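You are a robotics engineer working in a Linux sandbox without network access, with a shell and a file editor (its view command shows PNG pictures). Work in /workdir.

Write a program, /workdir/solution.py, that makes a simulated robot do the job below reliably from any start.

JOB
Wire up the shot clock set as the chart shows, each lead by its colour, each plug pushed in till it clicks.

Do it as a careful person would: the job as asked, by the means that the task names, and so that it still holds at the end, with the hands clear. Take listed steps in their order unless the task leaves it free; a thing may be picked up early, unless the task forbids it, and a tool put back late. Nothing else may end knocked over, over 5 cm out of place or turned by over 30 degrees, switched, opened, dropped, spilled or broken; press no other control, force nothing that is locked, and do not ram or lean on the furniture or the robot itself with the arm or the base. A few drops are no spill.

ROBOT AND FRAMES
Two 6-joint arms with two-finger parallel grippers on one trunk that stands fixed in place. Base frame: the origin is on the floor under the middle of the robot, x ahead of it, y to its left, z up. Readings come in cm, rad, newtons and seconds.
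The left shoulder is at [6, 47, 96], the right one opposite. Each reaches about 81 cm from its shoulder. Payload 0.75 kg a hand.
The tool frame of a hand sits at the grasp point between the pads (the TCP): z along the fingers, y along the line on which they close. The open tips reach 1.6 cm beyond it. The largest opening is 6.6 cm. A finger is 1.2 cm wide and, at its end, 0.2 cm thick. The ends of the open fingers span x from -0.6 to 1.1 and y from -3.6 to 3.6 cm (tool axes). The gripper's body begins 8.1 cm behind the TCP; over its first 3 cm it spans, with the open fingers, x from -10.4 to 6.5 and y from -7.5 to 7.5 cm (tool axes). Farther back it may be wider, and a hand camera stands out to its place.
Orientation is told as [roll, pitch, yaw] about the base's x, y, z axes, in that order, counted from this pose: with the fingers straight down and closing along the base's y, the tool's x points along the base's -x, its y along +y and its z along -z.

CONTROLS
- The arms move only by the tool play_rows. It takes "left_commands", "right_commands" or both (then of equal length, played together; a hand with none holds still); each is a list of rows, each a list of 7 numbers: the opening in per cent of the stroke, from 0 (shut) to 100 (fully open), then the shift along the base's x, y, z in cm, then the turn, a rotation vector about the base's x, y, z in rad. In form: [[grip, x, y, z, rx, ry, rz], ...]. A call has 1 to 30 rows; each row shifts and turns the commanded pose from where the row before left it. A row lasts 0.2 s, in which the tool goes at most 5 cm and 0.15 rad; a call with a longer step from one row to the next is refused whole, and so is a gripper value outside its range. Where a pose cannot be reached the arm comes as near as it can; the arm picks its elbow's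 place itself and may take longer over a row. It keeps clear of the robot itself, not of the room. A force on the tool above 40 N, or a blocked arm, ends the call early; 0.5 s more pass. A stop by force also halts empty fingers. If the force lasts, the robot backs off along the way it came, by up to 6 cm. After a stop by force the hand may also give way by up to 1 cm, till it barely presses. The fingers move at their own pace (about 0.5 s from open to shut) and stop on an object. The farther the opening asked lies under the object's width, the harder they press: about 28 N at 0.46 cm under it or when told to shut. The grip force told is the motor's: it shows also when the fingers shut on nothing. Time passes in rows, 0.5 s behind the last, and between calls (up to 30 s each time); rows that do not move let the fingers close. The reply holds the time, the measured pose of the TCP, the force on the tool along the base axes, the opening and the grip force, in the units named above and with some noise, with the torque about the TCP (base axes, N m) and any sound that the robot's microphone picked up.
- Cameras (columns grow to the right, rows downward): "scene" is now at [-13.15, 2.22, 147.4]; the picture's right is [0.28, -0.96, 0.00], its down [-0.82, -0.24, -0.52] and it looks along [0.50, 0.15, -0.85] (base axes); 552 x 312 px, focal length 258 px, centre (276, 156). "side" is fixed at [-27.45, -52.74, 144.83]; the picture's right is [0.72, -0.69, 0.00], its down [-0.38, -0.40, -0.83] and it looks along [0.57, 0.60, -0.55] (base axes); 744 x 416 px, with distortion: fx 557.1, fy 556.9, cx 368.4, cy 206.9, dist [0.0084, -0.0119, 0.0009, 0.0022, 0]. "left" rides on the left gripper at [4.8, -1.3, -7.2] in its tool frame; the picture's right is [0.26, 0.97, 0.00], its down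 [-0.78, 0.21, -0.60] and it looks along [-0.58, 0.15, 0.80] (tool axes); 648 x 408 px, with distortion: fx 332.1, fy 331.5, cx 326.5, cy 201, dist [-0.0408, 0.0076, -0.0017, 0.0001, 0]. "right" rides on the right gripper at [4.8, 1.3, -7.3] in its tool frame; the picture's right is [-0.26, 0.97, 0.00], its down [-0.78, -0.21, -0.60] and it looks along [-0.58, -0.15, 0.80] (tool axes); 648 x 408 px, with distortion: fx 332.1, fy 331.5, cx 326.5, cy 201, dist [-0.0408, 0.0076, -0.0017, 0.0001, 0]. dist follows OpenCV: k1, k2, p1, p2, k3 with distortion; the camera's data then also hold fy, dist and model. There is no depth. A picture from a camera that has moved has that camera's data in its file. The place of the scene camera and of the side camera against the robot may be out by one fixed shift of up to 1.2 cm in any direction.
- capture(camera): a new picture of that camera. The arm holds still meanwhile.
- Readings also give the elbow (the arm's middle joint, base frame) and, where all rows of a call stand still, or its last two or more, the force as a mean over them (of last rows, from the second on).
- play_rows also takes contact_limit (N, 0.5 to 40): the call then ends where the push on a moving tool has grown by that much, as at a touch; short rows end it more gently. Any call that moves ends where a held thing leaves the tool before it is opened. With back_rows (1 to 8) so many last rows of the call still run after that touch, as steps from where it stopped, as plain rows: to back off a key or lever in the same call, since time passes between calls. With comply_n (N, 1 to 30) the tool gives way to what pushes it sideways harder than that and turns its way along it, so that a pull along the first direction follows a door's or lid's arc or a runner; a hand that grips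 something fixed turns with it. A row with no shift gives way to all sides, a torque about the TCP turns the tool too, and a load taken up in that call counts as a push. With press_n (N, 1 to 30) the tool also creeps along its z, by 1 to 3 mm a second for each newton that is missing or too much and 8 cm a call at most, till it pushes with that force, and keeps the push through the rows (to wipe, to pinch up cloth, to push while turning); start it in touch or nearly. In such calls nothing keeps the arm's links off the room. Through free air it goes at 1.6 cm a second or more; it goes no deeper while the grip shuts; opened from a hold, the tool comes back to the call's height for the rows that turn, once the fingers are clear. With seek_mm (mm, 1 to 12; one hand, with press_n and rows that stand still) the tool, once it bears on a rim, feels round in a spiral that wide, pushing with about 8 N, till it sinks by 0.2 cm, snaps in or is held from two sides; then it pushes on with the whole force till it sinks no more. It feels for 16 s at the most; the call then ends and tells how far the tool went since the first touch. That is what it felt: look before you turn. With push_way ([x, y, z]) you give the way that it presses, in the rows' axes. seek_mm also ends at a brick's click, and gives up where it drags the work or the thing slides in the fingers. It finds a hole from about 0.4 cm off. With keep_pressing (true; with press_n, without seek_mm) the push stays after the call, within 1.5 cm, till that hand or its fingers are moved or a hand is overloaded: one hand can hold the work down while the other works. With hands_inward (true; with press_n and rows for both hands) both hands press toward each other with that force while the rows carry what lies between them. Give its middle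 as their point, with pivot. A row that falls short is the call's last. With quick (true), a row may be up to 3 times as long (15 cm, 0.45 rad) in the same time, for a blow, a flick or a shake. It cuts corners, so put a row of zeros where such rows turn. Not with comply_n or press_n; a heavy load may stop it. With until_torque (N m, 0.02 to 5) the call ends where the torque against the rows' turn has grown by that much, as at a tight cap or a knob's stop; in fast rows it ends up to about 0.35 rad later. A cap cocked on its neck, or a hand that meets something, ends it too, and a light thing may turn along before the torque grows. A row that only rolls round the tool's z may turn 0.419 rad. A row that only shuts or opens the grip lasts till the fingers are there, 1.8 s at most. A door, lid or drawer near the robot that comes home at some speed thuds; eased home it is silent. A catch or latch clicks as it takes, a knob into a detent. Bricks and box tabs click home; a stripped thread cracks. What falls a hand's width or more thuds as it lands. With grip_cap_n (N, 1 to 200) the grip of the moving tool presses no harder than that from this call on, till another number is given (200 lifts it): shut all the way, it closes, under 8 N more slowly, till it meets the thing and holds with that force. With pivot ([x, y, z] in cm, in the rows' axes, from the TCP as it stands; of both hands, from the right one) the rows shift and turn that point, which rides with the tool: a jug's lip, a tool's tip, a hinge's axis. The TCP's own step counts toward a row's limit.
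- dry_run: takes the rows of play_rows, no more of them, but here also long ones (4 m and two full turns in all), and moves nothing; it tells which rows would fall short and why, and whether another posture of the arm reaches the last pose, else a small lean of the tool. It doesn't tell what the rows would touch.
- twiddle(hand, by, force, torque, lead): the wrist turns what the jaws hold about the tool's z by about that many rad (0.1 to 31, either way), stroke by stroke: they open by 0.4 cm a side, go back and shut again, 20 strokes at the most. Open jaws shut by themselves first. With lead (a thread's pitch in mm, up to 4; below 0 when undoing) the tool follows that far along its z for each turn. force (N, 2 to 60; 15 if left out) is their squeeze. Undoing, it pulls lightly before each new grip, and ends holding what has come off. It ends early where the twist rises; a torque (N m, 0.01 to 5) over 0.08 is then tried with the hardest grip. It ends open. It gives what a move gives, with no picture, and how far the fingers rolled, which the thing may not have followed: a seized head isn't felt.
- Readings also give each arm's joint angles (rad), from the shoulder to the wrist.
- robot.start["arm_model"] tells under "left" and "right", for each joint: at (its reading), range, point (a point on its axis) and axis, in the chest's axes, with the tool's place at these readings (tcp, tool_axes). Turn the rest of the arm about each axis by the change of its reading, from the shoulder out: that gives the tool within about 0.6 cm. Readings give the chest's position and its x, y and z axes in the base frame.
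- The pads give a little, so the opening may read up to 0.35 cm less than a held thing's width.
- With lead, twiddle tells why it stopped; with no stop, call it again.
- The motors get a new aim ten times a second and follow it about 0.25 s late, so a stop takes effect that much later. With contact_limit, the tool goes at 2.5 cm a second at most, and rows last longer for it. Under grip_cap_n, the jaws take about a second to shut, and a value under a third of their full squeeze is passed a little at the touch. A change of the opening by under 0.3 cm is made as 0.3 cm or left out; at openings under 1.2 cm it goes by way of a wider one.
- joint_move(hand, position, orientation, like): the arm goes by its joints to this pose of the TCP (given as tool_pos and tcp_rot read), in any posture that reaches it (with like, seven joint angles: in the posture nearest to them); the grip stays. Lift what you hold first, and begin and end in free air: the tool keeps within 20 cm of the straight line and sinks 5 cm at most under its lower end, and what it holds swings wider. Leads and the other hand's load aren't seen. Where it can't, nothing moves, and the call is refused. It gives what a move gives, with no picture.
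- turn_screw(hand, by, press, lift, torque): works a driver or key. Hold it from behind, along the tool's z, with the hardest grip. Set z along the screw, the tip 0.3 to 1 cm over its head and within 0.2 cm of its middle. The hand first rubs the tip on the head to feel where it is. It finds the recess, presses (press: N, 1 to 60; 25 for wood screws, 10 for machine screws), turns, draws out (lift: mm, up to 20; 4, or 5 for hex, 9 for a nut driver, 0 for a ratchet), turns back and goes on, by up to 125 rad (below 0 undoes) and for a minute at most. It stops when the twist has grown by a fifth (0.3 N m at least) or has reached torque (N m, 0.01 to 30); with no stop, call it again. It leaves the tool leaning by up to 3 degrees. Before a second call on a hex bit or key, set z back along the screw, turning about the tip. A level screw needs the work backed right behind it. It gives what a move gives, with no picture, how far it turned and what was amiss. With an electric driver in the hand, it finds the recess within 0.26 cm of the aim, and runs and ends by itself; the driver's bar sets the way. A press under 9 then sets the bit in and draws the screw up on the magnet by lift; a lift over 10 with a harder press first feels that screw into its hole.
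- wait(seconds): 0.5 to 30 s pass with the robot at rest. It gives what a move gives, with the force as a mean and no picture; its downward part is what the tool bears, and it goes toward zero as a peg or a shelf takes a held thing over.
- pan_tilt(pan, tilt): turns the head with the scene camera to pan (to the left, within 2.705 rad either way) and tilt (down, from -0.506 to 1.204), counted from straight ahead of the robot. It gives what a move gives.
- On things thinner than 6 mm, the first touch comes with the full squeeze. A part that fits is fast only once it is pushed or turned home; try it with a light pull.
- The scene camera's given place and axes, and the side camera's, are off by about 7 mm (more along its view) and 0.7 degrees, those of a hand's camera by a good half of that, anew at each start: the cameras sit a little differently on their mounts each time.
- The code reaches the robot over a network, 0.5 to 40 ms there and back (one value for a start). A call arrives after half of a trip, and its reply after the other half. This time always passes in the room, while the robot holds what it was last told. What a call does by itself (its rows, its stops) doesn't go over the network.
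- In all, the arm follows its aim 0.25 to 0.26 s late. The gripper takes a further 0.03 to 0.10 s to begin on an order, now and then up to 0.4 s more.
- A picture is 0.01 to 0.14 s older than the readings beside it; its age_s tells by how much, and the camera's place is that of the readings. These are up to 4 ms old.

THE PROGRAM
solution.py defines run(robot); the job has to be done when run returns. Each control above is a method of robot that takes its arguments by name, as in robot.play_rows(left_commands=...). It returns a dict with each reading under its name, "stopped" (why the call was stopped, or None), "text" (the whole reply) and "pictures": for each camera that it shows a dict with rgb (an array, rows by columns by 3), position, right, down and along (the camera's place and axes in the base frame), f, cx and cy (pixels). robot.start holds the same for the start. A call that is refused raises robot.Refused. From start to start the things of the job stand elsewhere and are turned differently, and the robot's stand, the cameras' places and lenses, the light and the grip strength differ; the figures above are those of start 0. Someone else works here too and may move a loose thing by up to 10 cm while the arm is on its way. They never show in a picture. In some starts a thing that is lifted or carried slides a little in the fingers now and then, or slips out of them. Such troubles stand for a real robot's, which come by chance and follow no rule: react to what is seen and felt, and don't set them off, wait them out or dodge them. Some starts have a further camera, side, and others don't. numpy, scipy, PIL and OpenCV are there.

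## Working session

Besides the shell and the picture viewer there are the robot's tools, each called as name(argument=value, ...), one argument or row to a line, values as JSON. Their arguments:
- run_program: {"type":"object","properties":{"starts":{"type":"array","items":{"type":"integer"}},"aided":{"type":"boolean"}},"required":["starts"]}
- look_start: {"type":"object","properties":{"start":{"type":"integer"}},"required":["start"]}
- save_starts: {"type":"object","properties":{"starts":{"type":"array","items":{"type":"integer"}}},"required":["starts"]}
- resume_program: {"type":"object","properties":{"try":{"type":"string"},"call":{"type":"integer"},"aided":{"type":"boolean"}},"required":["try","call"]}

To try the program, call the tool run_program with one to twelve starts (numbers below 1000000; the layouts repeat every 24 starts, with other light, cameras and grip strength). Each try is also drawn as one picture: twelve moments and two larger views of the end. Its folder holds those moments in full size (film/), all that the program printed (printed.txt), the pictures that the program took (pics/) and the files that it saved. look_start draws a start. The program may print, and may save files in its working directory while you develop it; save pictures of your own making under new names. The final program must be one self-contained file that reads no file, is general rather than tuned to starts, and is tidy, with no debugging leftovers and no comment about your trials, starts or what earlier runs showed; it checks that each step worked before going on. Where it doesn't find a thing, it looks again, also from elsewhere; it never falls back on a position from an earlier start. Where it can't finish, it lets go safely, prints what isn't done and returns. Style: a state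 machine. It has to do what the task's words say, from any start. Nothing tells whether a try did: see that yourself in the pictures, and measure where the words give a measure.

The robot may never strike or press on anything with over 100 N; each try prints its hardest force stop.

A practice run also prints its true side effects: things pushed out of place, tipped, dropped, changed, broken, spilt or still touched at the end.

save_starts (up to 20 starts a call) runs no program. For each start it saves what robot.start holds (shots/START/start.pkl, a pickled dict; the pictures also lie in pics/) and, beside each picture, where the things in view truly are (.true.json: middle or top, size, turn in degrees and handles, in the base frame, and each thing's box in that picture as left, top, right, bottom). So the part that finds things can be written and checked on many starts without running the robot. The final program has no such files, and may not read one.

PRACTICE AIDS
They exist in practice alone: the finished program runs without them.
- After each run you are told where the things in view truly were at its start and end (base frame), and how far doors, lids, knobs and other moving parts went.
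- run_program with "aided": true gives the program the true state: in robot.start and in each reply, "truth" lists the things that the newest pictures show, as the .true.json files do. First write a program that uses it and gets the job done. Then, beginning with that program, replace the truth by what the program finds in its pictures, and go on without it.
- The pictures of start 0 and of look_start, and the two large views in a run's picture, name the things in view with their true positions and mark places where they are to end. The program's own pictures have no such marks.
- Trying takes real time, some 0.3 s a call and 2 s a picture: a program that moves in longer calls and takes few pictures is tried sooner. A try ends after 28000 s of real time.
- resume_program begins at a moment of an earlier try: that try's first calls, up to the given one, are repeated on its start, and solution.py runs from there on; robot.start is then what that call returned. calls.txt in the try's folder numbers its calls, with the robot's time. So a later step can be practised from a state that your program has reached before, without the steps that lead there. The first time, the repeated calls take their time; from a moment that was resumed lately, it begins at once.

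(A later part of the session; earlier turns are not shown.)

run_program(
  starts=[24,26,29,30],
  aided=true,
)

```text
start 24: the program ran to its end; ended at 2433 s after 1712 calls; force stops 0; side effects: none; picture: runs/026_start24/film.png
truly, at the start (base frame, cm): blue lead middle [30.7, 30.5, 73.5]; blue plug middle [30.4, 47.4, 73.7], turned 26.0 degrees; blue plug middle [34.4, 47.1, 73.7], turned -22.0 degrees; red lead middle [23.5, 20.9, 73.4]; red plug middle [23.5, 37.7, 73.7], turned 7.0 degrees; red plug middle [27.5, 37.5, 73.7], turned -2.0 degrees; yellow lead middle [34.3, 20.3, 73.6]; yellow plug middle [39.9, 34.1, 73.8], turned -51.0 degrees; yellow plug middle [38.0, 37.6, 73.7], turned 74.0 degrees; white lead middle [30.7, -20.2, 74.3]; white plug middle [35.1, -5.6, 74.8], turned -3.0 degrees; hand switch middle [28.1, -5.2, 75.3], turned -93.0 degrees; game horn middle [47.8, 37.2, 79.8], turned -87.0 degrees; game console middle [49.9, -2.3, 77.3], turned -87.0 degrees; shot clock middle [48.5, 21.2, 80.8], turned -87.0 degrees; shot clock set board middle [49.7, 4.2, 73.5], turned -87.0 degrees
truly, at the end (base frame, cm): blue lead middle [25.8, 1.1, 74.7]; blue plug middle [37.4, 15.3, 73.7], turned -65.0 degrees; blue plug middle [45.6, -5.2, 77.6], turned -56.0 degrees; red lead middle [15.1, 25.1, 70.6]; red plug middle [20.3, 43.5, 73.7], turned -36.0 degrees; red plug middle [33.8, 24.7, 73.7], turned -76.0 degrees; yellow lead middle [31.6, -9.0, 76.4]; yellow plug middle [46.5, -26.0, 77.6], turned -86.0 degrees; yellow plug middle [45.5, 6.7, 77.6], turned 91.0 degrees; white lead middle [31.3, -19.4, 75.0]; white plug middle [45.7, -11.2, 77.6], turned -89.0 degrees; game horn middle [48.1, 37.1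, 79.8], turned -87.0 degrees; shot clock middle [49.0, 21.2, 80.8], turned -87.0 degrees; possession arrow middle [51.5, -25.8, 79.8], turned -87.0 degrees; hand switch board middle [30.9, -17.4, 73.5], turned -93.0 degrees
dock, console ARROW: the plug is not lined up with the socket
dock, console ARROW: the plug is not lined up with the socket
dock, console ARROW: the plug is not lined up with the socket
dock, console ARROW: the plug is not lined up with the socket
dock, clock INPUT: the plug is not lined up with the socket
dock, clock INPUT: the plug is not lined up with the socket
dock, clock INPUT: the plug is not lined up with the socket
dock, clock INPUT: the plug is not lined up with the socket
dock, horn INPUT: the plug is not lined up with the socket
dock, horn INPUT: the plug is not lined up with the socket
dock, horn INPUT: the plug is not lined up with the socket
dock, horn INPUT: the plug is not lined up with the socket
dock, clock HORN: the plug is not lined up with the socket
dock, clock HORN: the plug is not lined up with the socket
dock, clock HORN: the plug is not lined up with the socket
dock, clock HORN: the plug is not lined up with the socket
dock, console ARROW: the plug is not lined up with the socket
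dock, console ARROW: the plug is not lined up with the socket
dock, console ARROW: the plug is not lined up with the socket
dock, console ARROW: the plug is not lined up with the socket
dock, clock INPUT: the plug is not lined up with the socket
dock, clock INPUT: the plug is not lined up with the socket
dock, clock INPUT: the plug is not lined up with the socket
dock, clock INPUT: the plug is not lined up with the socket
dock, horn INPUT: the plug is not lined up with the socket
dock, horn INPUT: the plug is not lined up with the socket
dock, horn INPUT: the plug is not lined up with the socket
dock, horn INPUT: the plug is not lined up with the socket
dock, clock HORN: the plug is not lined up with the socket
dock, clock HORN: the plug is not lined up with the socket
dock, clock HORN: the plug is not lined up with the socket
dock, clock HORN: the plug is not lined up with the socket
dock, clock INPUT: the plug is not lined up with the socket
dock, horn INPUT: the plug is not lined up with the socket
dock, clock HORN: the plug is not lined up with the socket
Not done: clock INPUT (blue), horn INPUT (red), clock HORN (red)

start 26: the program did not end by itself; ended at 1216 s after 705 calls; force stops 4, the hardest at 40 N; side effects: clock yellow lead a is still touched; picture: runs/026_start26/film.png
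truly, at the start (base frame, cm): blue lead middle [24.8, 17.0, 73.4]; blue plug middle [25.1, 33.8, 73.7], turned 8.0 degrees; blue plug middle [29.1, 33.6, 73.7], turned 13.0 degrees; red lead middle [33.5, 16.9, 73.4]; red plug middle [32.8, 33.6, 73.7], turned 11.0 degrees; red plug middle [36.8, 33.7, 73.7], turned 9.0 degrees; yellow lead middle [53.6, 22.4, 73.3]; yellow plug middle [43.2, 35.9, 73.7], turned 33.0 degrees; yellow plug middle [46.4, 37.8, 73.7], turned -146.0 degrees; white lead middle [36.2, -31.0, 74.3]; white plug middle [41.8, -16.7, 74.8], turned -8.0 degrees; hand switch middle [34.9, -15.8, 75.3], turned -98.0 degrees; game console middle [57.9, -4.9, 77.5], turned -91.0 degrees; game horn middle [58.5, 34.4, 80.3], turned -93.0 degrees; shot clock set board middle [58.0, 1.6, 73.8], turned -91.0 degrees; hand switch board middle [36.7, -28.1, 73.5], turned -98.0 degrees
truly, at the end (base frame, cm): blue lead middle [30.3, 5.7, 74.2]; blue plug middle [21.8, 32.2, 73.7], turned -164.0 degrees; blue plug middle [53.1, -8.0, 77.9], turned -92.0 degrees; red lead middle [42.6, 26.6, 75.4]; red plug middle [59.1, 34.5, 78.2], turned 82.0 degrees; yellow lead middle [52.0, 11.1, 74.6]; yellow plug middle [44.1, -3.4, 79.9], turned 56.0 degrees; yellow plug middle [49.1, 3.0, 74.0], turned 172.0 degrees; white lead middle [36.2, -31.0, 74.3]; white plug middle [41.8, -16.7, 74.8], turned -8.0 degrees; hand switch middle [34.9, -15.8, 75.3], turned -98.0 degrees; game console middle [58.4, -5.3, 77.5], turned -92.0 degrees; shot clock set board middle [58.6, 1.2, 73.8], turned -92.0 degrees; shot clock middle [59.2, 17.8, 81.2], turned -95.0 degrees; hand switch board middle [36.7, -28.1, 73.5], turned -98.0 degrees; possession arrow middle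 [57.0, -28.8, 79.9], turned -92.0 degrees
t arm fell short
stage, arrow INPUT: the left arm was stopped: stopped in row 25 (left hand): the held thing left the tool; the commanded pose is now the measured one
recover, arrow INPUT: the left arm fell short
stage, arrow INPUT: the left arm was stopped: stopped in row 21 (left hand): the arm was blocked; the commanded pose is now the measured one
grasp, console ARROW: the left arm fell short
stage, console ARROW: the left arm fell short
grasp, console ARROW: the left arm was stopped: stopped in row 3 (left hand): the force on the tool passed its limit at 40 N (the readings are from after the stop); the commanded pose is now the measured one
stage, console ARROW: the left arm fell short
recover, console ARROW: the left arm fell short
grasp, console ARROW: the left arm fell short
stage, console ARROW: the left arm fell short
recover, console ARROW: the left arm fell short
grasp, clock INPUT: the left arm fell short
search, clock INPUT: the left arm fell short
scout, clock INPUT: the left arm fell short
search, clock INPUT: the left arm fell short
scout, horn INPUT: the socket is not where it was
survey, horn INPUT: the left camera does not find the labels
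survey, horn INPUT: the left camera does not find the labels
survey, horn INPUT: the left camera does not find the labels
dock, horn INPUT: the plug is not lined up with the socket
dock, horn INPUT: the plug is not lined up with the socket
grasp, console SWITCH: the plug is no longer where it was seen
grasp, console SWITCH: the plug is no longer where it was seen
grasp, console SWITCH: the plug is no longer where it was seen
grasp, console SWITCH: the plug is no longer where it was seen
carry, arrow INPUT: the right arm was stopped: stopped in row 5 (right hand): the force on the tool passed its limit at 40 N (the readings are from after the stop); the commanded pose is now the measured one
stage, arrow INPUT: the right arm was stopped: stopped in row 4 (right hand): the force on the tool passed its limit at 40 N (the readings are from after the stop); the commanded pose is now the measured one
grasp, arrow INPUT: the plug is not seen in the fingers
stage, arrow INPUT: the right arm was stopped: stopped in row 5 (right hand): the held thing left the tool; the commanded pose is now the measured one
grasp, arrow INPUT: the right arm was stopped: stopped in row 8 (right hand): the force on the tool passed its limit at 40 N (the readings are from after the stop); the commanded pose is now the measured one

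start 29: the program ran to its end; ended at 1156 s after 679 calls; force stops 1, the hardest at 40 N; side effects: none; picture: runs/026_start29/film.png
truly, at the start (base frame, cm): blue lead middle [45.5, 25.8, 73.4]; blue plug middle [42.0, 42.3, 73.7], turned -174.0 degrees; blue plug middle [46.0, 42.9, 73.7], turned 179.0 degrees; red lead middle [32.2, 17.1, 73.4]; red plug middle [34.5, 33.6, 73.7], turned 1.0 degrees; red plug middle [38.5, 33.0, 73.7], turned 5.0 degrees; yellow lead middle [45.5, 15.7, 73.4]; yellow plug middle [45.0, 32.5, 73.7], turned 121.0 degrees; yellow plug middle [48.9, 32.3, 73.7], turned 174.0 degrees; white lead middle [40.4, -25.1, 74.3]; white plug middle [45.8, -10.8, 74.8], turned -7.0 degrees; hand switch middle [38.9, -9.9, 75.3], turned -97.0 degrees; game horn middle [58.1, 32.6, 79.8], turned -89.0 degrees; hand switch board middle [40.8, -22.3, 73.5], turned -97.0 degrees; game console middle [58.9, -6.9, 77.3], turned -89.0 degrees; shot clock middle [58.3, 16.6, 80.8], turned -89.0 degrees
truly, at the end (base frame, cm): blue lead middle [45.5, -6.6, 78.6]; blue plug middle [54.7, 11.8, 77.6], turned 93.0 degrees; blue plug middle [55.1, -9.9, 77.6], turned -91.0 degrees; red lead middle [40.1, 22.9, 75.1]; red plug middle [54.3, 20.8, 77.6], turned 90.0 degrees; yellow lead middle [42.6, -13.3, 76.1]; yellow plug middle [54.8, -30.5, 77.6], turned 90.0 degrees; yellow plug middle [55.5, 2.1, 77.6], turned 88.0 degrees; white lead middle [40.7, -23.9, 74.9]; white plug middle [54.9, -16.0, 77.6], turned -91.0 degrees; game horn middle [59.1, 32.6, 79.8], turned -89.0 degrees; hand switch board middle [40.8, -22.3, 73.5], turned -97.0 degrees; possession arrow middle [59.9, -30.4, 79.8], turned -89.0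 degrees
grasp, console SWITCH: the plug is no longer where it was seen
grasp, console CLOCK: the left arm was stopped: stopped in row 3 (left hand): the force on the tool passed its limit at 40 N (the readings are from after the stop); the commanded pose is now the measured one
grasp, console CLOCK: the fingers closed on 1.58 cm, not on the plug
dock, console ARROW: the plug is not lined up with the socket
dock, console ARROW: the plug is not lined up with the socket
dock, clock INPUT: the plug is not lined up with the socket
All plugs are home.

start 30: the program ran to its end; ended at 1864 s after 1194 calls; force stops 0; side effects: none; picture: runs/026_start30/film.png
truly, at the start (base frame, cm): blue lead middle [24.9, 18.4, 73.3]; blue plug middle [23.5, 35.4, 73.7], turned 36.0 degrees; red lead middle [29.3, 20.5, 73.6]; red plug middle [28.2, 37.3, 73.8], turned 0.0 degrees; red plug middle [32.1, 37.3, 73.8], turned 0.0 degrees; yellow lead middle [35.0, 22.6, 73.4]; yellow plug middle [36.2, 39.5, 73.7], turned 171.0 degrees; yellow plug middle [40.1, 38.8, 73.7], turned 168.0 degrees; white lead middle [34.3, -24.8, 74.3]; white plug middle [38.1, -10.0, 74.8], turned -1.0 degrees; hand switch middle [31.1, -9.9, 75.3], turned -91.0 degrees; game console middle [51.8, -2.2, 77.3], turned -89.0 degrees; shot clock middle [51.1, 21.2, 80.8], turned -89.0 degrees; shot clock set board middle [51.7, 4.3, 73.5], turned -89.0 degrees; game horn middle [50.7, 37.2, 79.8], turned -89.0 degrees; hand switch board middle [34.4, -21.9, 73.5], turned -91.0 degrees
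truly, at the end (base frame, cm): blue lead middle [38.6, 6.6, 75.9]; blue plug middle [47.4, -5.4, 77.6], turned 90.0 degrees; blue plug middle [47.0, 16.8, 77.6], turned -91.0 degrees; red lead middle [37.2, 22.6, 75.5]; red plug middle [46.6, 37.2, 77.6], turned 91.0 degrees; red plug middle [47.0, 25.8, 77.6], turned 89.0 degrees; yellow lead middle [25.3, 5.9, 74.3]; yellow plug middle [32.6, -3.1, 73.8], turned 90.0 degrees; yellow plug middle [47.0, 6.5, 77.6], turned 98.0 degrees; white lead middle [37.4, -21.4, 74.3]; white plug middle [40.0, -8.9, 74.8], turned -62.0 degrees; game horn middle [51.6, 37.3, 79.8], turned -89.0 degrees; possession arrow middle [52.5, -25.7, 79.8], turned -89.0 degrees; hand switch board middle [34.3, -22.2, 73.5], turned -91.0 degrees; shot clock middle [52.0, 21.3, 80.8], turned -90.0 degrees
dock, console SWITCH: the plug is not lined up with the socket
stage, console SWITCH: there is no place to lay the plug down
dock, console SWITCH: the plug is not lined up with the socket
dock, console SWITCH: the plug is not lined up with the socket
grasp, console SWITCH: the plug is no longer where it was seen
dock, arrow INPUT: the plug is not lined up with the socket
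dock, arrow INPUT: the plug is not lined up with the socket
dock, arrow INPUT: the plug is not lined up with the socket
dock, console CLOCK: the plug is not lined up with the socket
dock, console CLOCK: the plug is not lined up with the socket
dock, console CLOCK: the plug is not lined up with the socket
stage, console CLOCK: there is no place to lay the plug down
grasp, console SWITCH: the plug is not seen in the fingers
dock, console SWITCH: the plug is not lined up with the socket
dock, console SWITCH: the plug is not lined up with the socket
dock, arrow INPUT: the plug is not lined up with the socket
dock, arrow INPUT: the plug is not lined up with the socket
dock, arrow INPUT: the plug is not lined up with the socket
dock, arrow INPUT: the plug is not lined up with the socket
dock, console CLOCK: the plug is not lined up with the socket
dock, console SWITCH: the plug is not lined up with the socket
stage, console SWITCH: there is no place to lay the plug down
grasp, arrow INPUT: the fingers closed on 0.0 cm, not on the plug
Not done: console SWITCH (white), arrow INPUT (yellow)
```

```bash
cd /workdir; ls runs/026_start*/ | head -50; for k in 24 26 29 30; do tail -1 runs/026_start$k/log.txt | cut -c1-200; done; grep -n -B14 "not lined up" runs/026_start24/log.txt | grep -v -E "follow|creep" | cut -c1-220 | head -40
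```

```text
runs/026_start24/:
calls.pkl
calls.txt
film
film.png
log.txt
pics
printed.txt
solution.py
views.pkl

runs/026_start26/:
calls.txt
film
film.png
log.txt
pics
printed.txt
solution.py

runs/026_start29/:
calls.pkl
calls.txt
film
film.png
log.txt
pics
printed.txt
solution.py
views.pkl

runs/026_start30/:
calls.pkl
calls.txt
film
film.png
log.txt
pics
printed.txt
solution.py
views.pkl
#1712 END real 4103 cpu 458
#705 STAGE arrow INPUT right
#679 END real 2238 cpu 179
#1194 END real 3356 cpu 321
477-#264       tip [-4.44 -0.1   0.2 ] game c[50.4, -2.2, 77.3]/-87.0
481-#268       near 1.5 [ 0.1   0.02 -0.04] 0.95
482-#268     hold [ 3.32  0.11 -0.19] [-3.69 -1.85  0.69] 1.32
483-#268     labels {'clock HORN': 3, 'console CLOCK': 3} [45.02  4.25  0.12] [ 0.03 -0.01  3.49] [-1.4 -0.4  0.4  2.5  1.  -0.4] [ 0.    0.    0.    0.    0.14  0.04  0.22 -0.06]
486-#271       near 1.51 [ 0.01 -0.02 -0.  ] 0.92
487-#271     hold [ 3.33  0.07 -0.18] [-2.87 -2.08  0.29] 1.32
488-#271     labels {'clock HORN': 4, 'console DATA': 1, 'console CLOCK': 3} [45.01  4.25  0.12] [ 0.03 -0.01  3.49] [-1.4 -0.4  0.4  2.5  1.  -0.4] [ 0.    0.    0.    0.    0.14  0.04  0.22 -0.06]
491:#273 SETBACK the plug is not lined up with the socket
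--
538-#304       tip [-4.53 -0.16  0.22] game c[50.3, -2.2, 77.3]/-87.0
542-#308       near 1.56 [-0.    0.    0.01] 0.93
543-#308     hold [2.98 0.08 0.11] [-1.78 -1.44  0.45] 1.32
544-#308     labels {'clock HORN': 2, 'console CLOCK': 4} [45.03  4.24  0.12] [ 0.03 -0.01  3.49] [-1.4 -0.4  0.4  2.5  1.  -0.4] [ 0.    0.    0.    0.    0.12  0.03  0.21 -0.07]
547-#311       near 1.57 [-0.04 -0.    0.02] 0.89
548-#311     hold [2.94 0.08 0.12] [ 1.57 -1.25  0.53] 1.32
549-#311     labels {'clock HORN': 3, 'console DATA': 1, 'console CLOCK': 4} [45.03  4.24  0.11] [ 0.02 -0.01  3.5 ] [-1.4 -0.5  0.4  2.4  1.  -0.4] [ 0.    0.    0.    0.    0.13  0.03  0.21 -0.07]
552:#313 SETBACK the plug is not lined up with the socket
--
599-#344       tip [-4.51 -0.12  0.07] game c[50.3, -2.2, 77.3]/-87.0
603-#348       near 1.56 [ 0.01  0.01 -0.01] 0.95
604-#348     hold [ 2.95  0.09 -0.  ] [-2.1  -0.29  0.66] 1.32
605-#348     labels {'clock HORN': 3, 'console CLOCK': 3} [45.03  4.24  0.11] [0.02 0.   3.5 ] [-1.4 -0.5  0.5  2.5  1.  -0.4] [ 0.    0.    0.    0.    0.12  0.02  0.21 -0.07]
608-#351       near 1.56 [ 0.02 -0.   -0.  ] 0.85
609-#351     hold [2.97 0.08 0.01] [-0.32 -0.51  0.53] 1.32
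610-#351     labels {'clock HORN': 3, 'console DATA': 2, 'console CLOCK': 4} [45.03  4.24  0.11] [0.02 0.   3.5 ] [-1.4 -0.5  0.5  2.5  0.9 -0.4] [ 0.    0.    0.    0.    0.12  0.02  0.21 -0.07]
613:#353 SETBACK the plug is not lined up with the socket
--
660-#384       tip [-4.52 -0.25  0.13] game c[50.3, -2.2, 77.3]/-87.0
664-#388       near 1.67 [-0.   -0.01  0.01] 0.98
665-#388     hold [3.09 0.01 0.06] [-8.29 -1.24 -0.18] 1.41
666-#388     labels {'clock HORN': 1, 'console CLOCK': 3} [45.03  4.24  0.11] [0.02 0.01 3.51] [-1.4 -0.5  0.5  2.4  0.9 -0.4] [ 0.    0.    0.    0.    0.1   0.01  0.21 -0.07]
669-#391       near 1.62 [-0.01 -0.   -0.  ] 0.88
670-#391     hold [3.07 0.01 0.04] [-8.21 -1.05 -0.17] 1.41
671-#391     labels {'clock HORN': 3, 'console DATA': 1, 'console CLOCK': 3} [45.03  4.24  0.11] [0.02 0.01 3.51] [-1.4 -0.5  0.5  2.4  0.9 -0.4] [ 0.    0.    0.    0.    0.1   0.01  0.21 -0.07]
674:#393 SETBACK the plug is not lined up with the socket
--
727-#430       near 1.57 [-0.15 -0.    0.06] 0.82
728-#430         or 1.16 [-0.03  0.03  0.  ] 0.89
729-#430     hold [ 3.29  0.17 -0.08] [-3.85 -2.01  1.39] 1.35
730-#430     labels {'horn INPUT': 6, 'console ARROW': 4} [45.03  4.24  0.1 ] [0.02 0.01 3.51] [-1.4 -0.5  0.5  2.4  0.9 -0.4] [ 0.    0.    0.02  0.    0.1   0.01  0.21 -0.07]
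```

```bash
cd /workdir; cat dev/show.py; grep -h "labels" runs/025_start1/log.txt | cut -c1-110 | sed -n 8,30p; python3 dev/show.py runs/026_start24 2 1 264 268 271 430
```

```text
import sys,pickle,cv2,numpy as np
# usage: show.py rundir cols scale [x0,y0,x1,y1] call numbers or ranges a-b (all captures in it)
d,cols,sc=sys.argv[1],int(sys.argv[2]),float(sys.argv[3]); a=sys.argv[4:]; box=None
if ',' in a[0]: box=list(map(int,a.pop(0).split(',')))
st,calls=pickle.load(open(d+'/calls.pkl','rb')); ims=[]
for t in a:
    lo,hi=(map(int,t.split('-')) if '-' in t else (int(t),int(t)))
    for k in range(lo,min(hi,len(calls))+1):
        if calls[k-1][0]!='capture': continue
        for c,p in calls[k-1][2]['pictures'].items():
            im=cv2.imdecode(p['rgb'],1)[...,::-1]
            if c in('left','right'): im=im[::-1,::-1]
            im=cv2.resize(np.ascontiguousarray(im),(648,408))
            if box: im=im[box[1]:box[3],box[0]:box[2]]
            im=cv2.resize(im,None,fx=sc,fy=sc,interpolation=cv2.INTER_CUBIC if sc>1 else cv2.INTER_AREA)
            cv2.putText(im,'%d %s'%(k,c),(5,15),0,0.5,(0,255,255),1); ims.append(im)
while len(ims)%cols: ims.append(ims[0]*0)
cv2.imwrite('/workdir/dev/a.png',np.vstack([np.hstack(ims[j:j+cols]) for j in range(0,len(ims),cols)]))
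#25     labels {'console CLOCK': 1, 'arrow INPUT': 6} [51.27 -0.33  0.09] [ 0.01 -0.16 -2.21] [-0.1 -0.1  0.1 
#29     labels {'console ARROW': 2, 'console CLOCK': 4, 'console SWITCH': 7, 'arrow INPUT': 5} [51.27 -0.32  0
#45     labels {'console SWITCH': 4} [51.27 -0.33  0.09] [ 0.01 -0.16 -2.21] [-0.1 -0.1  0.1  0.4 -0.1 -2.7] [
#53     labels {'console SWITCH': 1, 'arrow INPUT': 1} [51.26 -0.34  0.09] [ 0.01 -0.16 -2.22] [-0.1 -0.1  0.1
#56     labels {'console SWITCH': 1, 'arrow INPUT': 4} [51.26 -0.34  0.09] [ 0.01 -0.15 -2.23] [-0.1 -0.1  0.1
#83     labels {'console DATA': 3, 'console CLOCK': 4, 'console SWITCH': 2, 'arrow INPUT': 6} [51.27 -0.33  0.
#156     labels {'arrow INPUT': 6} [51.24 -0.37  0.1 ] [-0.02 -0.17 -2.21] [-0.  -0.2  0.2  0.4 -0.  -2.6] [ 0
#170     labels {'arrow INPUT': 1} [51.24 -0.37  0.1 ] [-0.02 -0.17 -2.21] [-0.  -0.2  0.2  0.4 -0.  -2.6] [ 0
#178     labels {'arrow INPUT': 1} [51.24 -0.37  0.1 ] [-0.02 -0.17 -2.21] [-0.  -0.2  0.2  0.4 -0.1 -2.6] [ 0
#181     labels {'arrow INPUT': 1} [51.25 -0.37  0.1 ] [-0.02 -0.17 -2.21] [-0.  -0.2  0.2  0.4 -0.  -2.6] [ 0
#214     labels {'arrow INPUT': 2} [51.25 -0.37  0.1 ] [-0.02 -0.17 -2.2 ] [-0.  -0.2  0.2  0.4 -0.  -2.6] [ 0
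#261     labels {'console DATA': 4, 'console CLOCK': 6, 'console SWITCH': 2, 'arrow INPUT': 4} [51.27 -0.36  0
#275     labels {'console CLOCK': 3} [51.29 -0.35  0.11] [-0.02 -0.24 -2.17] [-0.  -0.1  0.2  0.5  0.  -2.7] [
#283     labels {'console ARROW': 2, 'console CLOCK': 1} [51.29 -0.35  0.11] [-0.03 -0.24 -2.17] [-0.  -0.1  0
#286     labels {'console ARROW': 3, 'console CLOCK': 1, 'arrow INPUT': 2} [51.29 -0.34  0.11] [-0.03 -0.2  -2
#314     labels {'console ARROW': 6, 'console DATA': 4, 'console CLOCK': 1, 'console SWITCH': 3} [51.3  -0.34 
#322     labels {'clock HORN': 5, 'console ARROW': 6, 'console DATA': 2, 'console CLOCK': 3, 'console SWITCH':
#336     labels {'console ARROW': 2, 'console DATA': 1, 'console CLOCK': 4} [51.32 -0.39  0.11] [-0.01 -0.19 -
#344     labels {'clock HORN': 2, 'console ARROW': 1, 'console DATA': 3, 'console CLOCK': 4} [51.31 -0.38  0.1
#347     labels {'clock HORN': 2, 'console ARROW': 1, 'console DATA': 3, 'console CLOCK': 4} [51.31 -0.38  0.1
#374     labels {'clock INPUT': 6} [51.33 -0.38  0.12] [-0.01 -0.24 -2.15] [ 0.8  0.  -0.1 -2.   0.5 -1. ] [ 0
#374     labels {'clock HORN': 1, 'clock INPUT': 6, 'console ARROW': 1, 'console DATA': 5, 'console CLOCK': 3}
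#377     labels {'clock HORN': 2, 'clock INPUT': 5, 'console ARROW': 2, 'console DATA': 5, 'console CLOCK': 3,
```

View /workdir/dev/a.png

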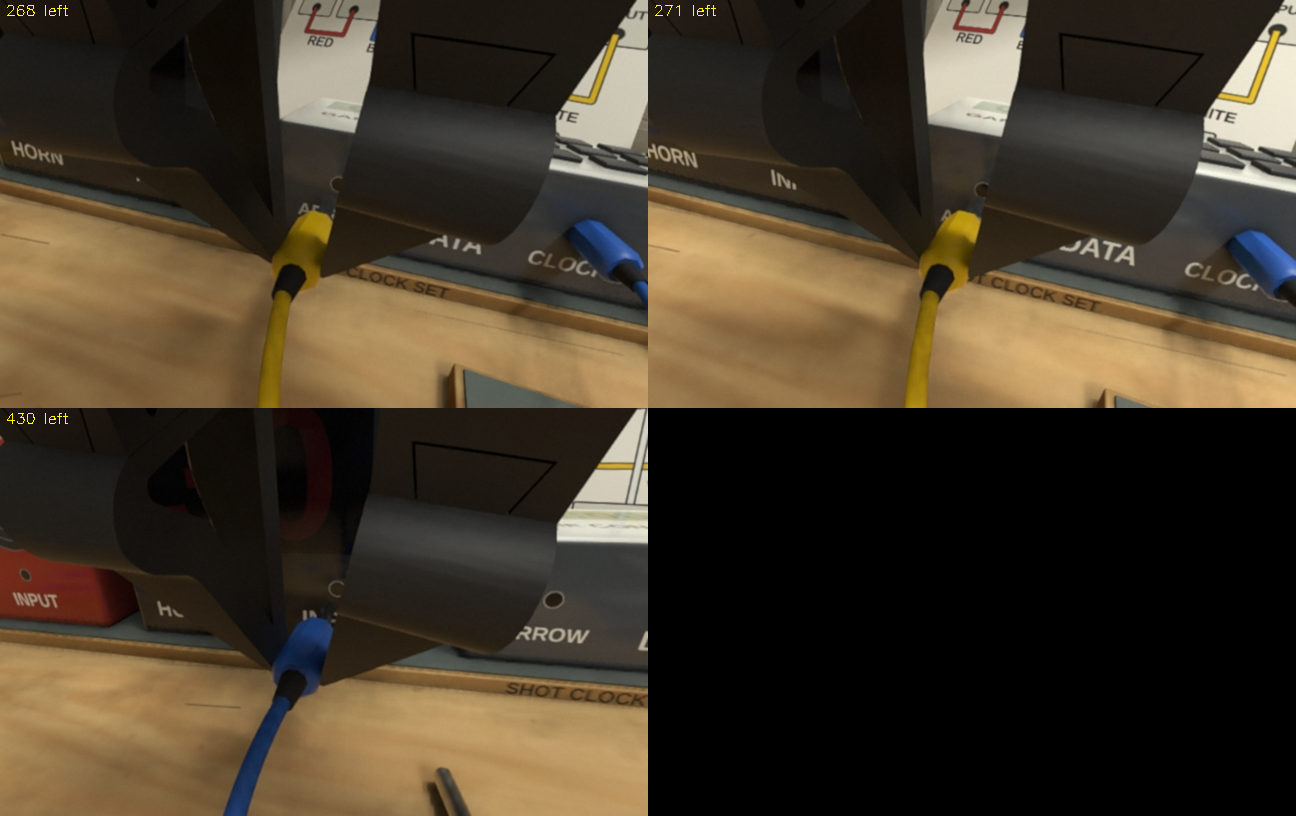

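```bash
cd /workdir; tail -5 runs/026_start26/calls.txt | cut -c1-400; tail -3 runs/026_start26/printed.txt | cut -c1-300; ls -la --time-style=full-iso runs/026_start*/log.txt; cat > dev/tr.sh <<'E'
#!/bin/sh
# usage: tr.sh rundir from to [extra filter]
awk -v a=$2 -v b=$3 '{n=substr($1,2)+0; if (n>=a && n<=b) print}' runs/$1/log.txt | grep -v -E "${4:-follow|creep|near|  or |cand|labels|stroke|  tip|options|button|takers}" | cut -c1-${5:-170}
E
chmod +x dev/tr.sh; dev/tr.sh 026_start26 0 130
```

```text
701 1210.5 s play_rows
702 1211.4 s play_rows
703 1212.5 s play_rows
704 1214.6 s play_rows
705 1215.5 s play_rows
grasp, arrow INPUT: the plug is not seen in the fingers
stage, arrow INPUT: the right arm was stopped: stopped in row 5 (right hand): the held thing left the tool; the commanded pose is now the measured one
grasp, arrow INPUT: the right arm was stopped: stopped in row 8 (right hand): the force on the tool passed its limit at 40 N (the readings are from after the stop); the commanded pose is now the measured one
-rw-r--r-- 1 agent agent 223225 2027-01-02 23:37:20.044012763 +0000 runs/026_start24/log.txt
-rw-r--r-- 1 agent agent  93734 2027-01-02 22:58:29.387927579 +0000 runs/026_start26/log.txt
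-rw-r--r-- 1 agent agent 100949 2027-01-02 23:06:15.119944601 +0000 runs/026_start29/log.txt
-rw-r--r-- 1 agent agent 158784 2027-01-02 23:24:52.263985432 +0000 runs/026_start30/log.txt
#0 LOCATE None left
#4 SURVEY None left
#25 CHOOSE None right
#25 SEARCH console SWITCH right
#27 SCOUT console SWITCH right
#29 GRASP console SWITCH right
#31 SETBACK the plug is no longer where it was seen
#31 RECOVER console SWITCH right
#32 CHOOSE console SWITCH right
#32 SEARCH console SWITCH right
#34 SCOUT console SWITCH right
#36 GRASP console SWITCH right
#38 SETBACK the plug is no longer where it was seen
#38 RECOVER console SWITCH right
#39 CHOOSE console SWITCH right
#39 SEARCH console SWITCH right
#41 SCOUT console SWITCH right
#43 GRASP console SWITCH right
#45 SETBACK the plug is no longer where it was seen
#45 RECOVER console SWITCH right
#46 CHOOSE console SWITCH right
#46 SEARCH console SWITCH right
#48 SCOUT console SWITCH right
#50 GRASP console SWITCH right
#52 SETBACK the plug is no longer where it was seen
#52 RECOVER console SWITCH right
#53 CHOOSE console SWITCH right
#53 SEARCH arrow INPUT right
#56 SCOUT arrow INPUT left
#56       spot [34.62 -1.3  73.7 ] 0 2.1 0.0
#58 GRASP arrow INPUT left
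#63     plug [42.95 36.35 73.77] [ -4.17   2.59 118.3 ]
#68     closed 1.33
#70     hold [3.06 0.03 1.33] [  7.74 -16.39   0.42] 1.33
#70 STAGE arrow INPUT left
#70       spot [34.62  1.7  73.7 ] 20 2.68 0.03
#71 STOPPED stopped in row 17 (left hand): the arm was blocked; the commanded pose is now the measured one
#71 SETBACK the left arm was stopped: stopped in row 17 (left hand): the arm was blocked; the commanded pose is now the measured one
#71 RECOVER arrow INPUT left
#75 CHOOSE arrow INPUT left
#75 SEARCH arrow INPUT left
#79 SCOUT arrow INPUT left
#79       spot [39.12  0.2  73.7 ] 20 2.76 0.01
#81 GRASP arrow INPUT left
#86     plug [45.87 38.5  73.69] [  3.09   2.3  121.45]
#91     closed 1.36
#92 SETBACK the left arm fell short
#92 RECOVER arrow INPUT left
#93 STAGE arrow INPUT left
#93       spot [37.62 -1.3  73.7 ] 20 3.19 0.04
#94 SETBACK the left arm fell short
#94 RECOVER arrow INPUT left
#98 SETBACK the left arm fell short
#98 CHOOSE arrow INPUT left
#98 SEARCH arrow INPUT left
#108 SCOUT arrow INPUT left
#108       spot [43.62 -2.8  73.7 ] 0 3.09 0.01
#110 GRASP arrow INPUT left
#116     plug [36.09  6.14 73.62] [ -18.45    1.05 -175.07]
#121     closed 1.33
#123     hold [ 3.83  0.11 -0.16] [ 1.45 -0.61  1.07] 1.33
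#123 STAGE arrow INPUT left
#123       spot [36.12 -1.3  73.7 ] 0 2.1 0.0
#124 HEARD thud
#124 STOPPED stopped in row 25 (left hand): the held thing left the tool; the commanded pose is now the measured one
#124 SETBACK the left arm was stopped: stopped in row 25 (left hand): the held thing left the tool; the commanded pose is now the measured one
#124 RECOVER arrow INPUT left
#127 SETBACK the left arm fell short
#127 CHOOSE arrow INPUT left
#127 SEARCH arrow INPUT left
#129 SCOUT arrow INPUT left
#129       spot [36.12 -7.3  73.7 ] -20 2.22 0.02
```

View /workdir/runs/026_start26/film.png

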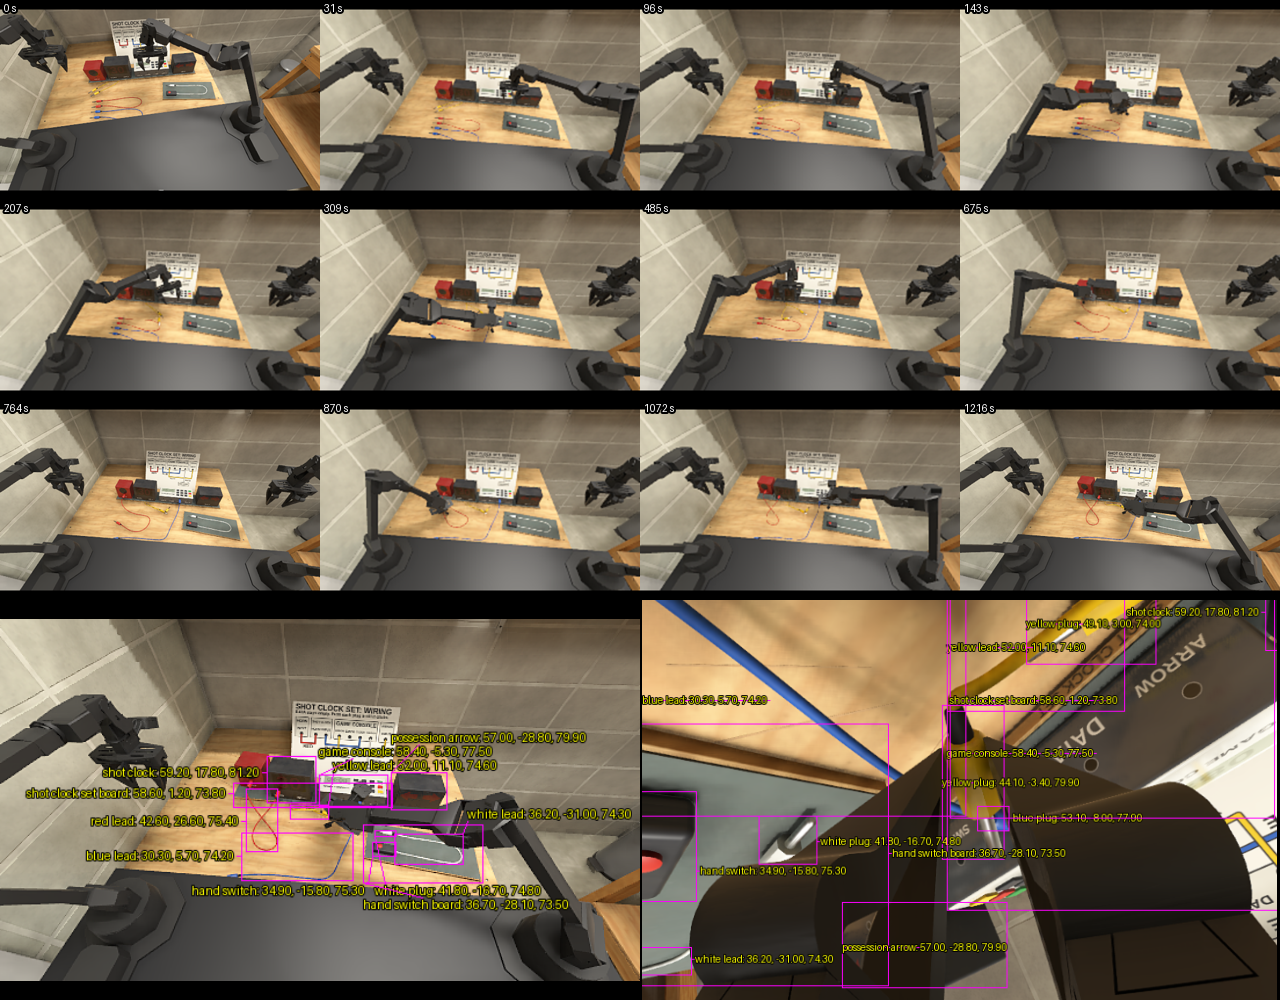

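```bash
cd /workdir; dev/tr.sh 026_start29 24 45 "follow|creep|labels|button" 150; grep -n "SETBACK" runs/026_start29/log.txt runs/026_start30/log.txt | grep -v "lined up" | cut -c1-150; ls runs/026_start26/pics | head -30 | tr '\n' ' '
```

```text
#25 CHOOSE None right
#25 SEARCH console SWITCH right
#25     takers {('right', 30): 0.51, ('right', 40): 1.07, ('right', 15): 2.1}
#27       cand 1.61 0.94 [ 45.97 -10.21  74.78] 81
#27       cand 1.61 0.94 [ 45.97 -10.21  74.78] 81
#27     options ('right', 7.86, [30.0, 0.0, 0.0, -1.9, 3.0], True)
#27 SCOUT console SWITCH right
#29 GRASP console SWITCH right
#31       cand 1.49 0.48 [45.88 -9.62 74.43] 86
#31       cand 1.15 0.52 [82.42 -4.33 74.01] -157
#31       cand 1.03 0.33 [ 71.38 -10.58  74.2 ] 3
#31       cand 1.02 0.44 [82.2  -4.58 74.2 ] -19
#31       cand 1.0 0.62 [ 69.64 -11.25  74.67] -96
#31       cand 0.93 0.25 [70.93 -3.34 74.33] 66
#31       cand 0.93 0.35 [71.18 -9.91 74.33] -28
#31       cand 0.93 0.42 [77.17 -5.43 74.16] -48
#31       cand 0.92 0.47 [88.98 -2.06 73.93] 15
#31       cand 0.91 0.32 [70.79 -4.46 74.1 ] 96
#31       cand 0.88 0.44 [76.09 -4.8  74.57] -26
#31       cand 0.87 0.23 [76.73 -5.46 73.91] -147
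#31       cand 0.87 0.07 [96.46  1.74 74.18] 17
#31 SETBACK the plug is no longer where it was seen
#31 RECOVER console SWITCH right
#32 CHOOSE console SWITCH right
#32 SEARCH console SWITCH right
#32     takers {('right', 30): 0.51, ('right', 40): 1.07, ('right', 15): 2.1}
#34       cand 1.49 0.93 [ 46.18 -10.33  74.38] 81
#34       cand 1.0 0.0 [74.66  9.23 74.2 ] 72
#34       cand 0.93 0.26 [ 25.55 -26.01  74.3 ] 91
#34       cand 0.87 0.16 [ 23.63 -32.27  74.41] 145
#34       cand 0.87 0.3 [ 25.56 -33.27  74.17] -90
#34     options ('right', 7.86, [30.0, 0.0, 0.0, -1.9, 3.0], True)
#34 SCOUT console SWITCH right
#36 GRASP console SWITCH right
#38       cand 1.54 0.88 [ 45.93 -10.13  74.93] 83
#38       cand 1.09 0.52 [83.69 -3.45 74.04] -149
#38       cand 1.0 0.54 [ 70.44 -11.26  74.53] -97
#38       cand 0.97 0.55 [89.72 -1.73 73.64] 2
#38       cand 0.97 0.54 [75.94 -4.9  74.23] -128
#38       cand 0.96 0.37 [81.49 -4.76 74.22] -127
#38       cand 0.93 0.32 [71.45 -3.04 74.09] 85
#38       cand 0.9 0.29 [71.64 -3.47 74.25] 45
#38       cand 0.9 0.3 [71.91 -9.85 74.34] -24
#38       cand 0.87 0.0 [100.24   3.61  74.2 ] 16
#38       cand 0.86 0.42 [79.87 -2.5  74.14] 17
#38       cand 0.85 0.31 [74.14 -5.04 74.53] -22
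#38       cand 0.85 0.5 [90.81 -0.75 74.07] -12
#41     plug [ 45.89 -10.42  75.06] [ 1.96  0.46 82.88]
runs/026_start29/log.txt:58:#31 SETBACK the plug is no longer where it was seen
runs/026_start29/log.txt:353:#182 SETBACK the left arm was stopped: stopped in row 3 (left hand): the force on the tool passed its limit at 40 N (the 
runs/026_start29/log.txt:421:#227 SETBACK the fingers closed on 1.58 cm, not on the plug
runs/026_start30/log.txt:92:#58 SETBACK there is no place to lay the plug down
runs/026_start30/log.txt:241:#148 SETBACK the plug is no longer where it was seen
runs/026_start30/log.txt:667:#421 SETBACK there is no place to lay the plug down
runs/026_start30/log.txt:1215:#713 SETBACK the plug is not seen in the fingers
runs/026_start30/log.txt:1956:#1161 SETBACK there is no place to lay the plug down
runs/026_start30/log.txt:1981:#1179 SETBACK the fingers closed on 0.0 cm, not on the plug
000_left.json 000_left.png 000_right.json 000_right.png 000_scene.json 000_scene.png 000_side.json 000_side.png 005_scene.json 005_scene.png 007_left.json 007_left.png 010_left.json 010_left.png 012_left.json 012_left.png 015_left.json 015_left.png 017_left.json 017_left.png 021_right.json 021_right.png 024_right.json 024_right.png 026_right.json 026_right.png 029_right.json 029_right.png 031_right.json 031_right.png 
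```

```bash
cd /workdir; dev/tr.sh 026_start29 166 232 "cand|labels|button|takers" 190; python3 dev/show.py runs/026_start29 2 1 168-183
```

```text
#166     follow left 9 [10. 21. 89. -0. 96.  7.] miss [-0.31  0.17  0.12] [-0.02 -0.29  0.39 -0.32  0.47  0.08]
#167     options ('left', 8.49, [30.0, 0.0, -12.0, -1.9, 3.0], False)
#168     follow left 4 [ 14.  13. 100.   2.  92.  11.] miss [-0.13  0.05 -0.03] [ 0.22 -0.09  0.23 -0.4   0.04  0.14]
#170     follow left 6 [ -3.  11. 103.  -6.  91.  -5.] miss [-0.03  0.2  -0.09] [-0.09  0.25 -0.05 -0.45  0.12  0.2 ]
#171 SCOUT console CLOCK left
#171       spot [38.34 -0.75 73.7 ] 0 1.6 0.01
#172     follow left 21 [48. 47. 45. 25. 96. 44.] miss [ 0.29 -0.21  0.24] [-0.25  0.83 -1.84  0.59  0.71 -0.28]
#173 GRASP console CLOCK left
#174     follow left 18 [ 48.  32. 102. -33.  68. 138.] miss [ 0.29 -0.3   0.24] [-0.14 -0.86  0.35  0.02 -1.41  0.29]
#176     follow left 4 [ 44.  31. 109. -34.  56. 137.] miss [ 0.21 -0.17  0.14] [-0.18 -0.49  0.2   0.07 -0.92  0.1 ]
#177     creep left [-0.14  0.15 -0.34] [-0.09  0.42  0.17  0.02 -0.23 -0.26]
#178     plug [39.04 33.22 73.92] [ 4.57  2.69 87.82]
#179     creep left [-0.19 -0.02 -0.24] [ 0.23  0.46 -0.12  0.05  0.27  0.17]
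#180     creep left [-0.04  0.03 -0.38] [-0.    0.68 -0.22 -0.07 -0.09  0.54]
#181     creep left [-0.01  0.26 -0.82] [-0.56  1.22 -0.21  0.28 -0.71  0.32]
#182 STOPPED stopped in row 3 (left hand): the force on the tool passed its limit at 40 N (the readings are from after the stop); the commanded pose is now the measured one
#182 SETBACK the left arm was stopped: stopped in row 3 (left hand): the force on the tool passed its limit at 40 N (the readings are from after the stop); the commanded pose is now the meas
#182 RECOVER console CLOCK left
#184     follow left 4 [ 45.  27. 107. -32.  60. 135.] miss [-0.29  0.07  0.19] [ 0.46 -0.23  0.24 -0.32  0.79 -0.44]
#184 CHOOSE console CLOCK left
#184 SEARCH console CLOCK left
#185     follow left 21 [24. 18. 93.  7. 93. 22.] miss [-0.33  0.12 -0.12] [ 0.51 -0.86  1.27 -0.85 -1.   -0.64]
#186     options ('left', 7.66, [30.0, 0.0, 0.0, -1.1, 3.0], False)
#186     options ('left', 6.25, [30.0, 0.0, 0.0, -1.1, 3.0], False)
#186 SCOUT console CLOCK left
#186       spot [33.84 -2.25 73.7 ] 0 2.04 0.06
#187     follow left 14 [52. 43. 53. 26. 91. 46.] miss [-0.37  0.09 -0.07] [ 0.4  -0.75  1.34 -0.46 -0.63 -0.52]
#188 GRASP console CLOCK left
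#189     follow left 19 [ 46.  48.  69. -24.  86. 144.] miss [-0.12  0.11 -0.15] [-0.29  0.61 -0.77  0.72  1.07  0.21]
#191     follow left 3 [ 44.  48.  75. -24.  79. 145.] miss [-0.01  0.18 -0.2 ] [-0.25  0.38 -0.22  0.23  0.31 -0.15]
#192     creep left [0.11 0.03 0.06] [-0.13  0.04 -0.23  0.01  0.15 -0.19]
#193     plug [43.08 25.33 73.95] [ 5.3   0.66 96.3 ]
#194     creep left [-0.02 -0.02  0.  ] [-0.04 -0.04  0.02  0.15 -0.04  0.13]
#195     creep left [-0.13 -0.1  -0.02] [ 0.16  0.    0.04  0.11  0.04 -0.05]
#196     creep left [-0.04 -0.08  0.08] [ 0.12 -0.11  0.05 -0.02  0.02 -0.16]
#197     creep left [ 0.12 -0.11  0.17] [-0.02  0.04 -0.53  0.1   0.46 -0.08]
#198     closed 1.32
#199     follow left 4 [ 45.  48.  70. -23.  84. 144.] miss [-0.02 -0.09  0.53] [-0.04 -0.37 -0.46  0.36  0.85  0.03]
#200       near 1.69 [-0.08 -0.    0.17] 0.82
#200     hold [2.12 0.03 0.17] [ 1.08 -0.03  0.57] 1.32
#200 STAGE console CLOCK left
#200       spot [33.84 -2.25 73.7 ] 0 1.87 0.04
#201     follow left 13 [ 77.  44.  78. -39.  54.  93.] miss [-0.15  0.01 -0.07] [ 0.49  0.39 -0.33 -0.91  0.9   1.14]
#202       near 1.67 [ 0.06  0.01 -0.01] 0.87
#202     hold [2.18 0.06 0.18] [-1.19 -0.31  0.91] 1.32
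#203     follow left 4 [ 73.  50.  74. -40.  50.  92.] miss [-0.07 -0.17  0.01] [ 0.41  0.28 -0.28 -1.06  0.28  0.71]
#204     creep left [-0.22 -0.1  -0.08] [ 0.3   0.22 -0.24 -0.08  0.28  0.28]
#205     creep left [-0.1   0.07 -0.05] [ 0.05 -0.04  0.17  0.1   0.02 -0.15]
#206     creep left [-0.08  0.07 -0.02] [-0.01 -0.16  0.3   0.18 -0.17 -0.02]
#208     follow left 4 [ 77.  44.  78. -39.  54.  93.] miss [ 0.02 -0.42  0.61] [ 0.22 -0.1  -0.99 -0.14  0.71  0.37]
#208 CHOOSE console CLOCK left
#208 SEARCH console CLOCK left
#209     follow left 13 [53. 41. 55. 26. 90. 47.] miss [-0.03  0.05 -0.16] [ 0.03 -0.64  1.36 -0.14 -1.23 -1.25]
#210     options ('left', 8.51, [15.0, 0.0, 0.0, -1.9, 3.0], False) ('right', 4.2, [30.0, 0.0, 0.0, -1.9, 3.0], True)
#211     follow left 5 [58. 45. 46. 17. 80. 67.] miss [ 0.23  0.15 -0.26] [-0.33 -0.33  1.16  0.27 -0.98 -0.83]
#212     options ('left', 8.33, [15.0, 0.0, 0.0, -1.9, 3.0], False) ('right', 4.24, [30.0, 0.0, 0.0, -1.9, 3.0], True)
#213     follow left 5 [55. 45. 45. 10. 99. 54.] miss [-0.29 -0.01 -0.31] [ 0.29 -0.13  0.84 -0.08 -0.39  0.02]
#214     options ('left', 8.67, [15.0, 0.0, 0.0, -1.9, 3.0], False) ('right', 4.32, [30.0, 0.0, 0.0, -1.9, 3.0], True)
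#214 SCOUT console CLOCK left
#215     follow left 20 [ -0. -22. 116.   0.  87.  -0.] miss [-0.04  0.08 -0.13] [ 0.05 -0.59  0.7  -0.28 -0.92  0.24]
#216     follow right 20 [ 51.  39.  79. -28.  50.  68.] miss [ 0.38 -0.15 -0.18] [-0.54  0.21 -0.04  0.3  -0.7  -0.65]
#217 GRASP console CLOCK right
#218     follow right 9 [ 69.  30. 101. -22.  27.  40.] miss [0.31 0.18 0.15] [-0.15  0.07 -0.24 -0.9  -0.38  0.89]
#220     follow right 3 [ 69.  36.  98. -28.  22.  47.] miss [-0.07 -0.09 -0.06] [ 0.3   0.01  0.16 -1.74  0.27  2.01]
#221     creep right [0.03 0.29 0.04] [ 0.03  0.3  -0.76  0.97  0.35 -1.22]
#222     plug [31.32  3.32 73.95] [ 3.16  1.44 46.  ]
#223     creep right [ 0.12  0.1  -0.  ] [-0.08  0.16 -0.25 -0.07 -0.06 -0.2 ]
#224     creep right [0.   0.03 0.09] [-0.01 -0.12  0.08 -0.08 -0.13 -0.02]
#225     creep right [0.   0.   0.02] [-0.02  0.03 -0.23  0.82  0.38 -0.51]
#226     creep right [0.01 0.07 0.03] [ 0.1   0.05 -0.15 -0.52  0.15  0.53]
#227     closed 1.58
#227 SETBACK the fingers closed on 1.58 cm, not on the plug
#227 RECOVER console CLOCK right
#230     follow right 4 [ 69.  31. 102. -30.  24.  49.] miss [-0.04  0.3   0.13] [ 0.19  0.06 -0.2  -0.63 -0.38  0.63]
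#230 CHOOSE console CLOCK right
#230 SEARCH console CLOCK right
#231     follow right 13 [54. 38. 60. 27. 88. 52.] miss [-0.48  0.28  0.19] [ 0.02 -0.09  0.37  1.76 -0.1  -2.37]
#232     options ('left', 9.06, [0.0, 0.0, 0.0, -2.3, 3.0], False) ('right', 4.96, [30.0, 0.0, -12.0, -1.1, 3.0], True)
```

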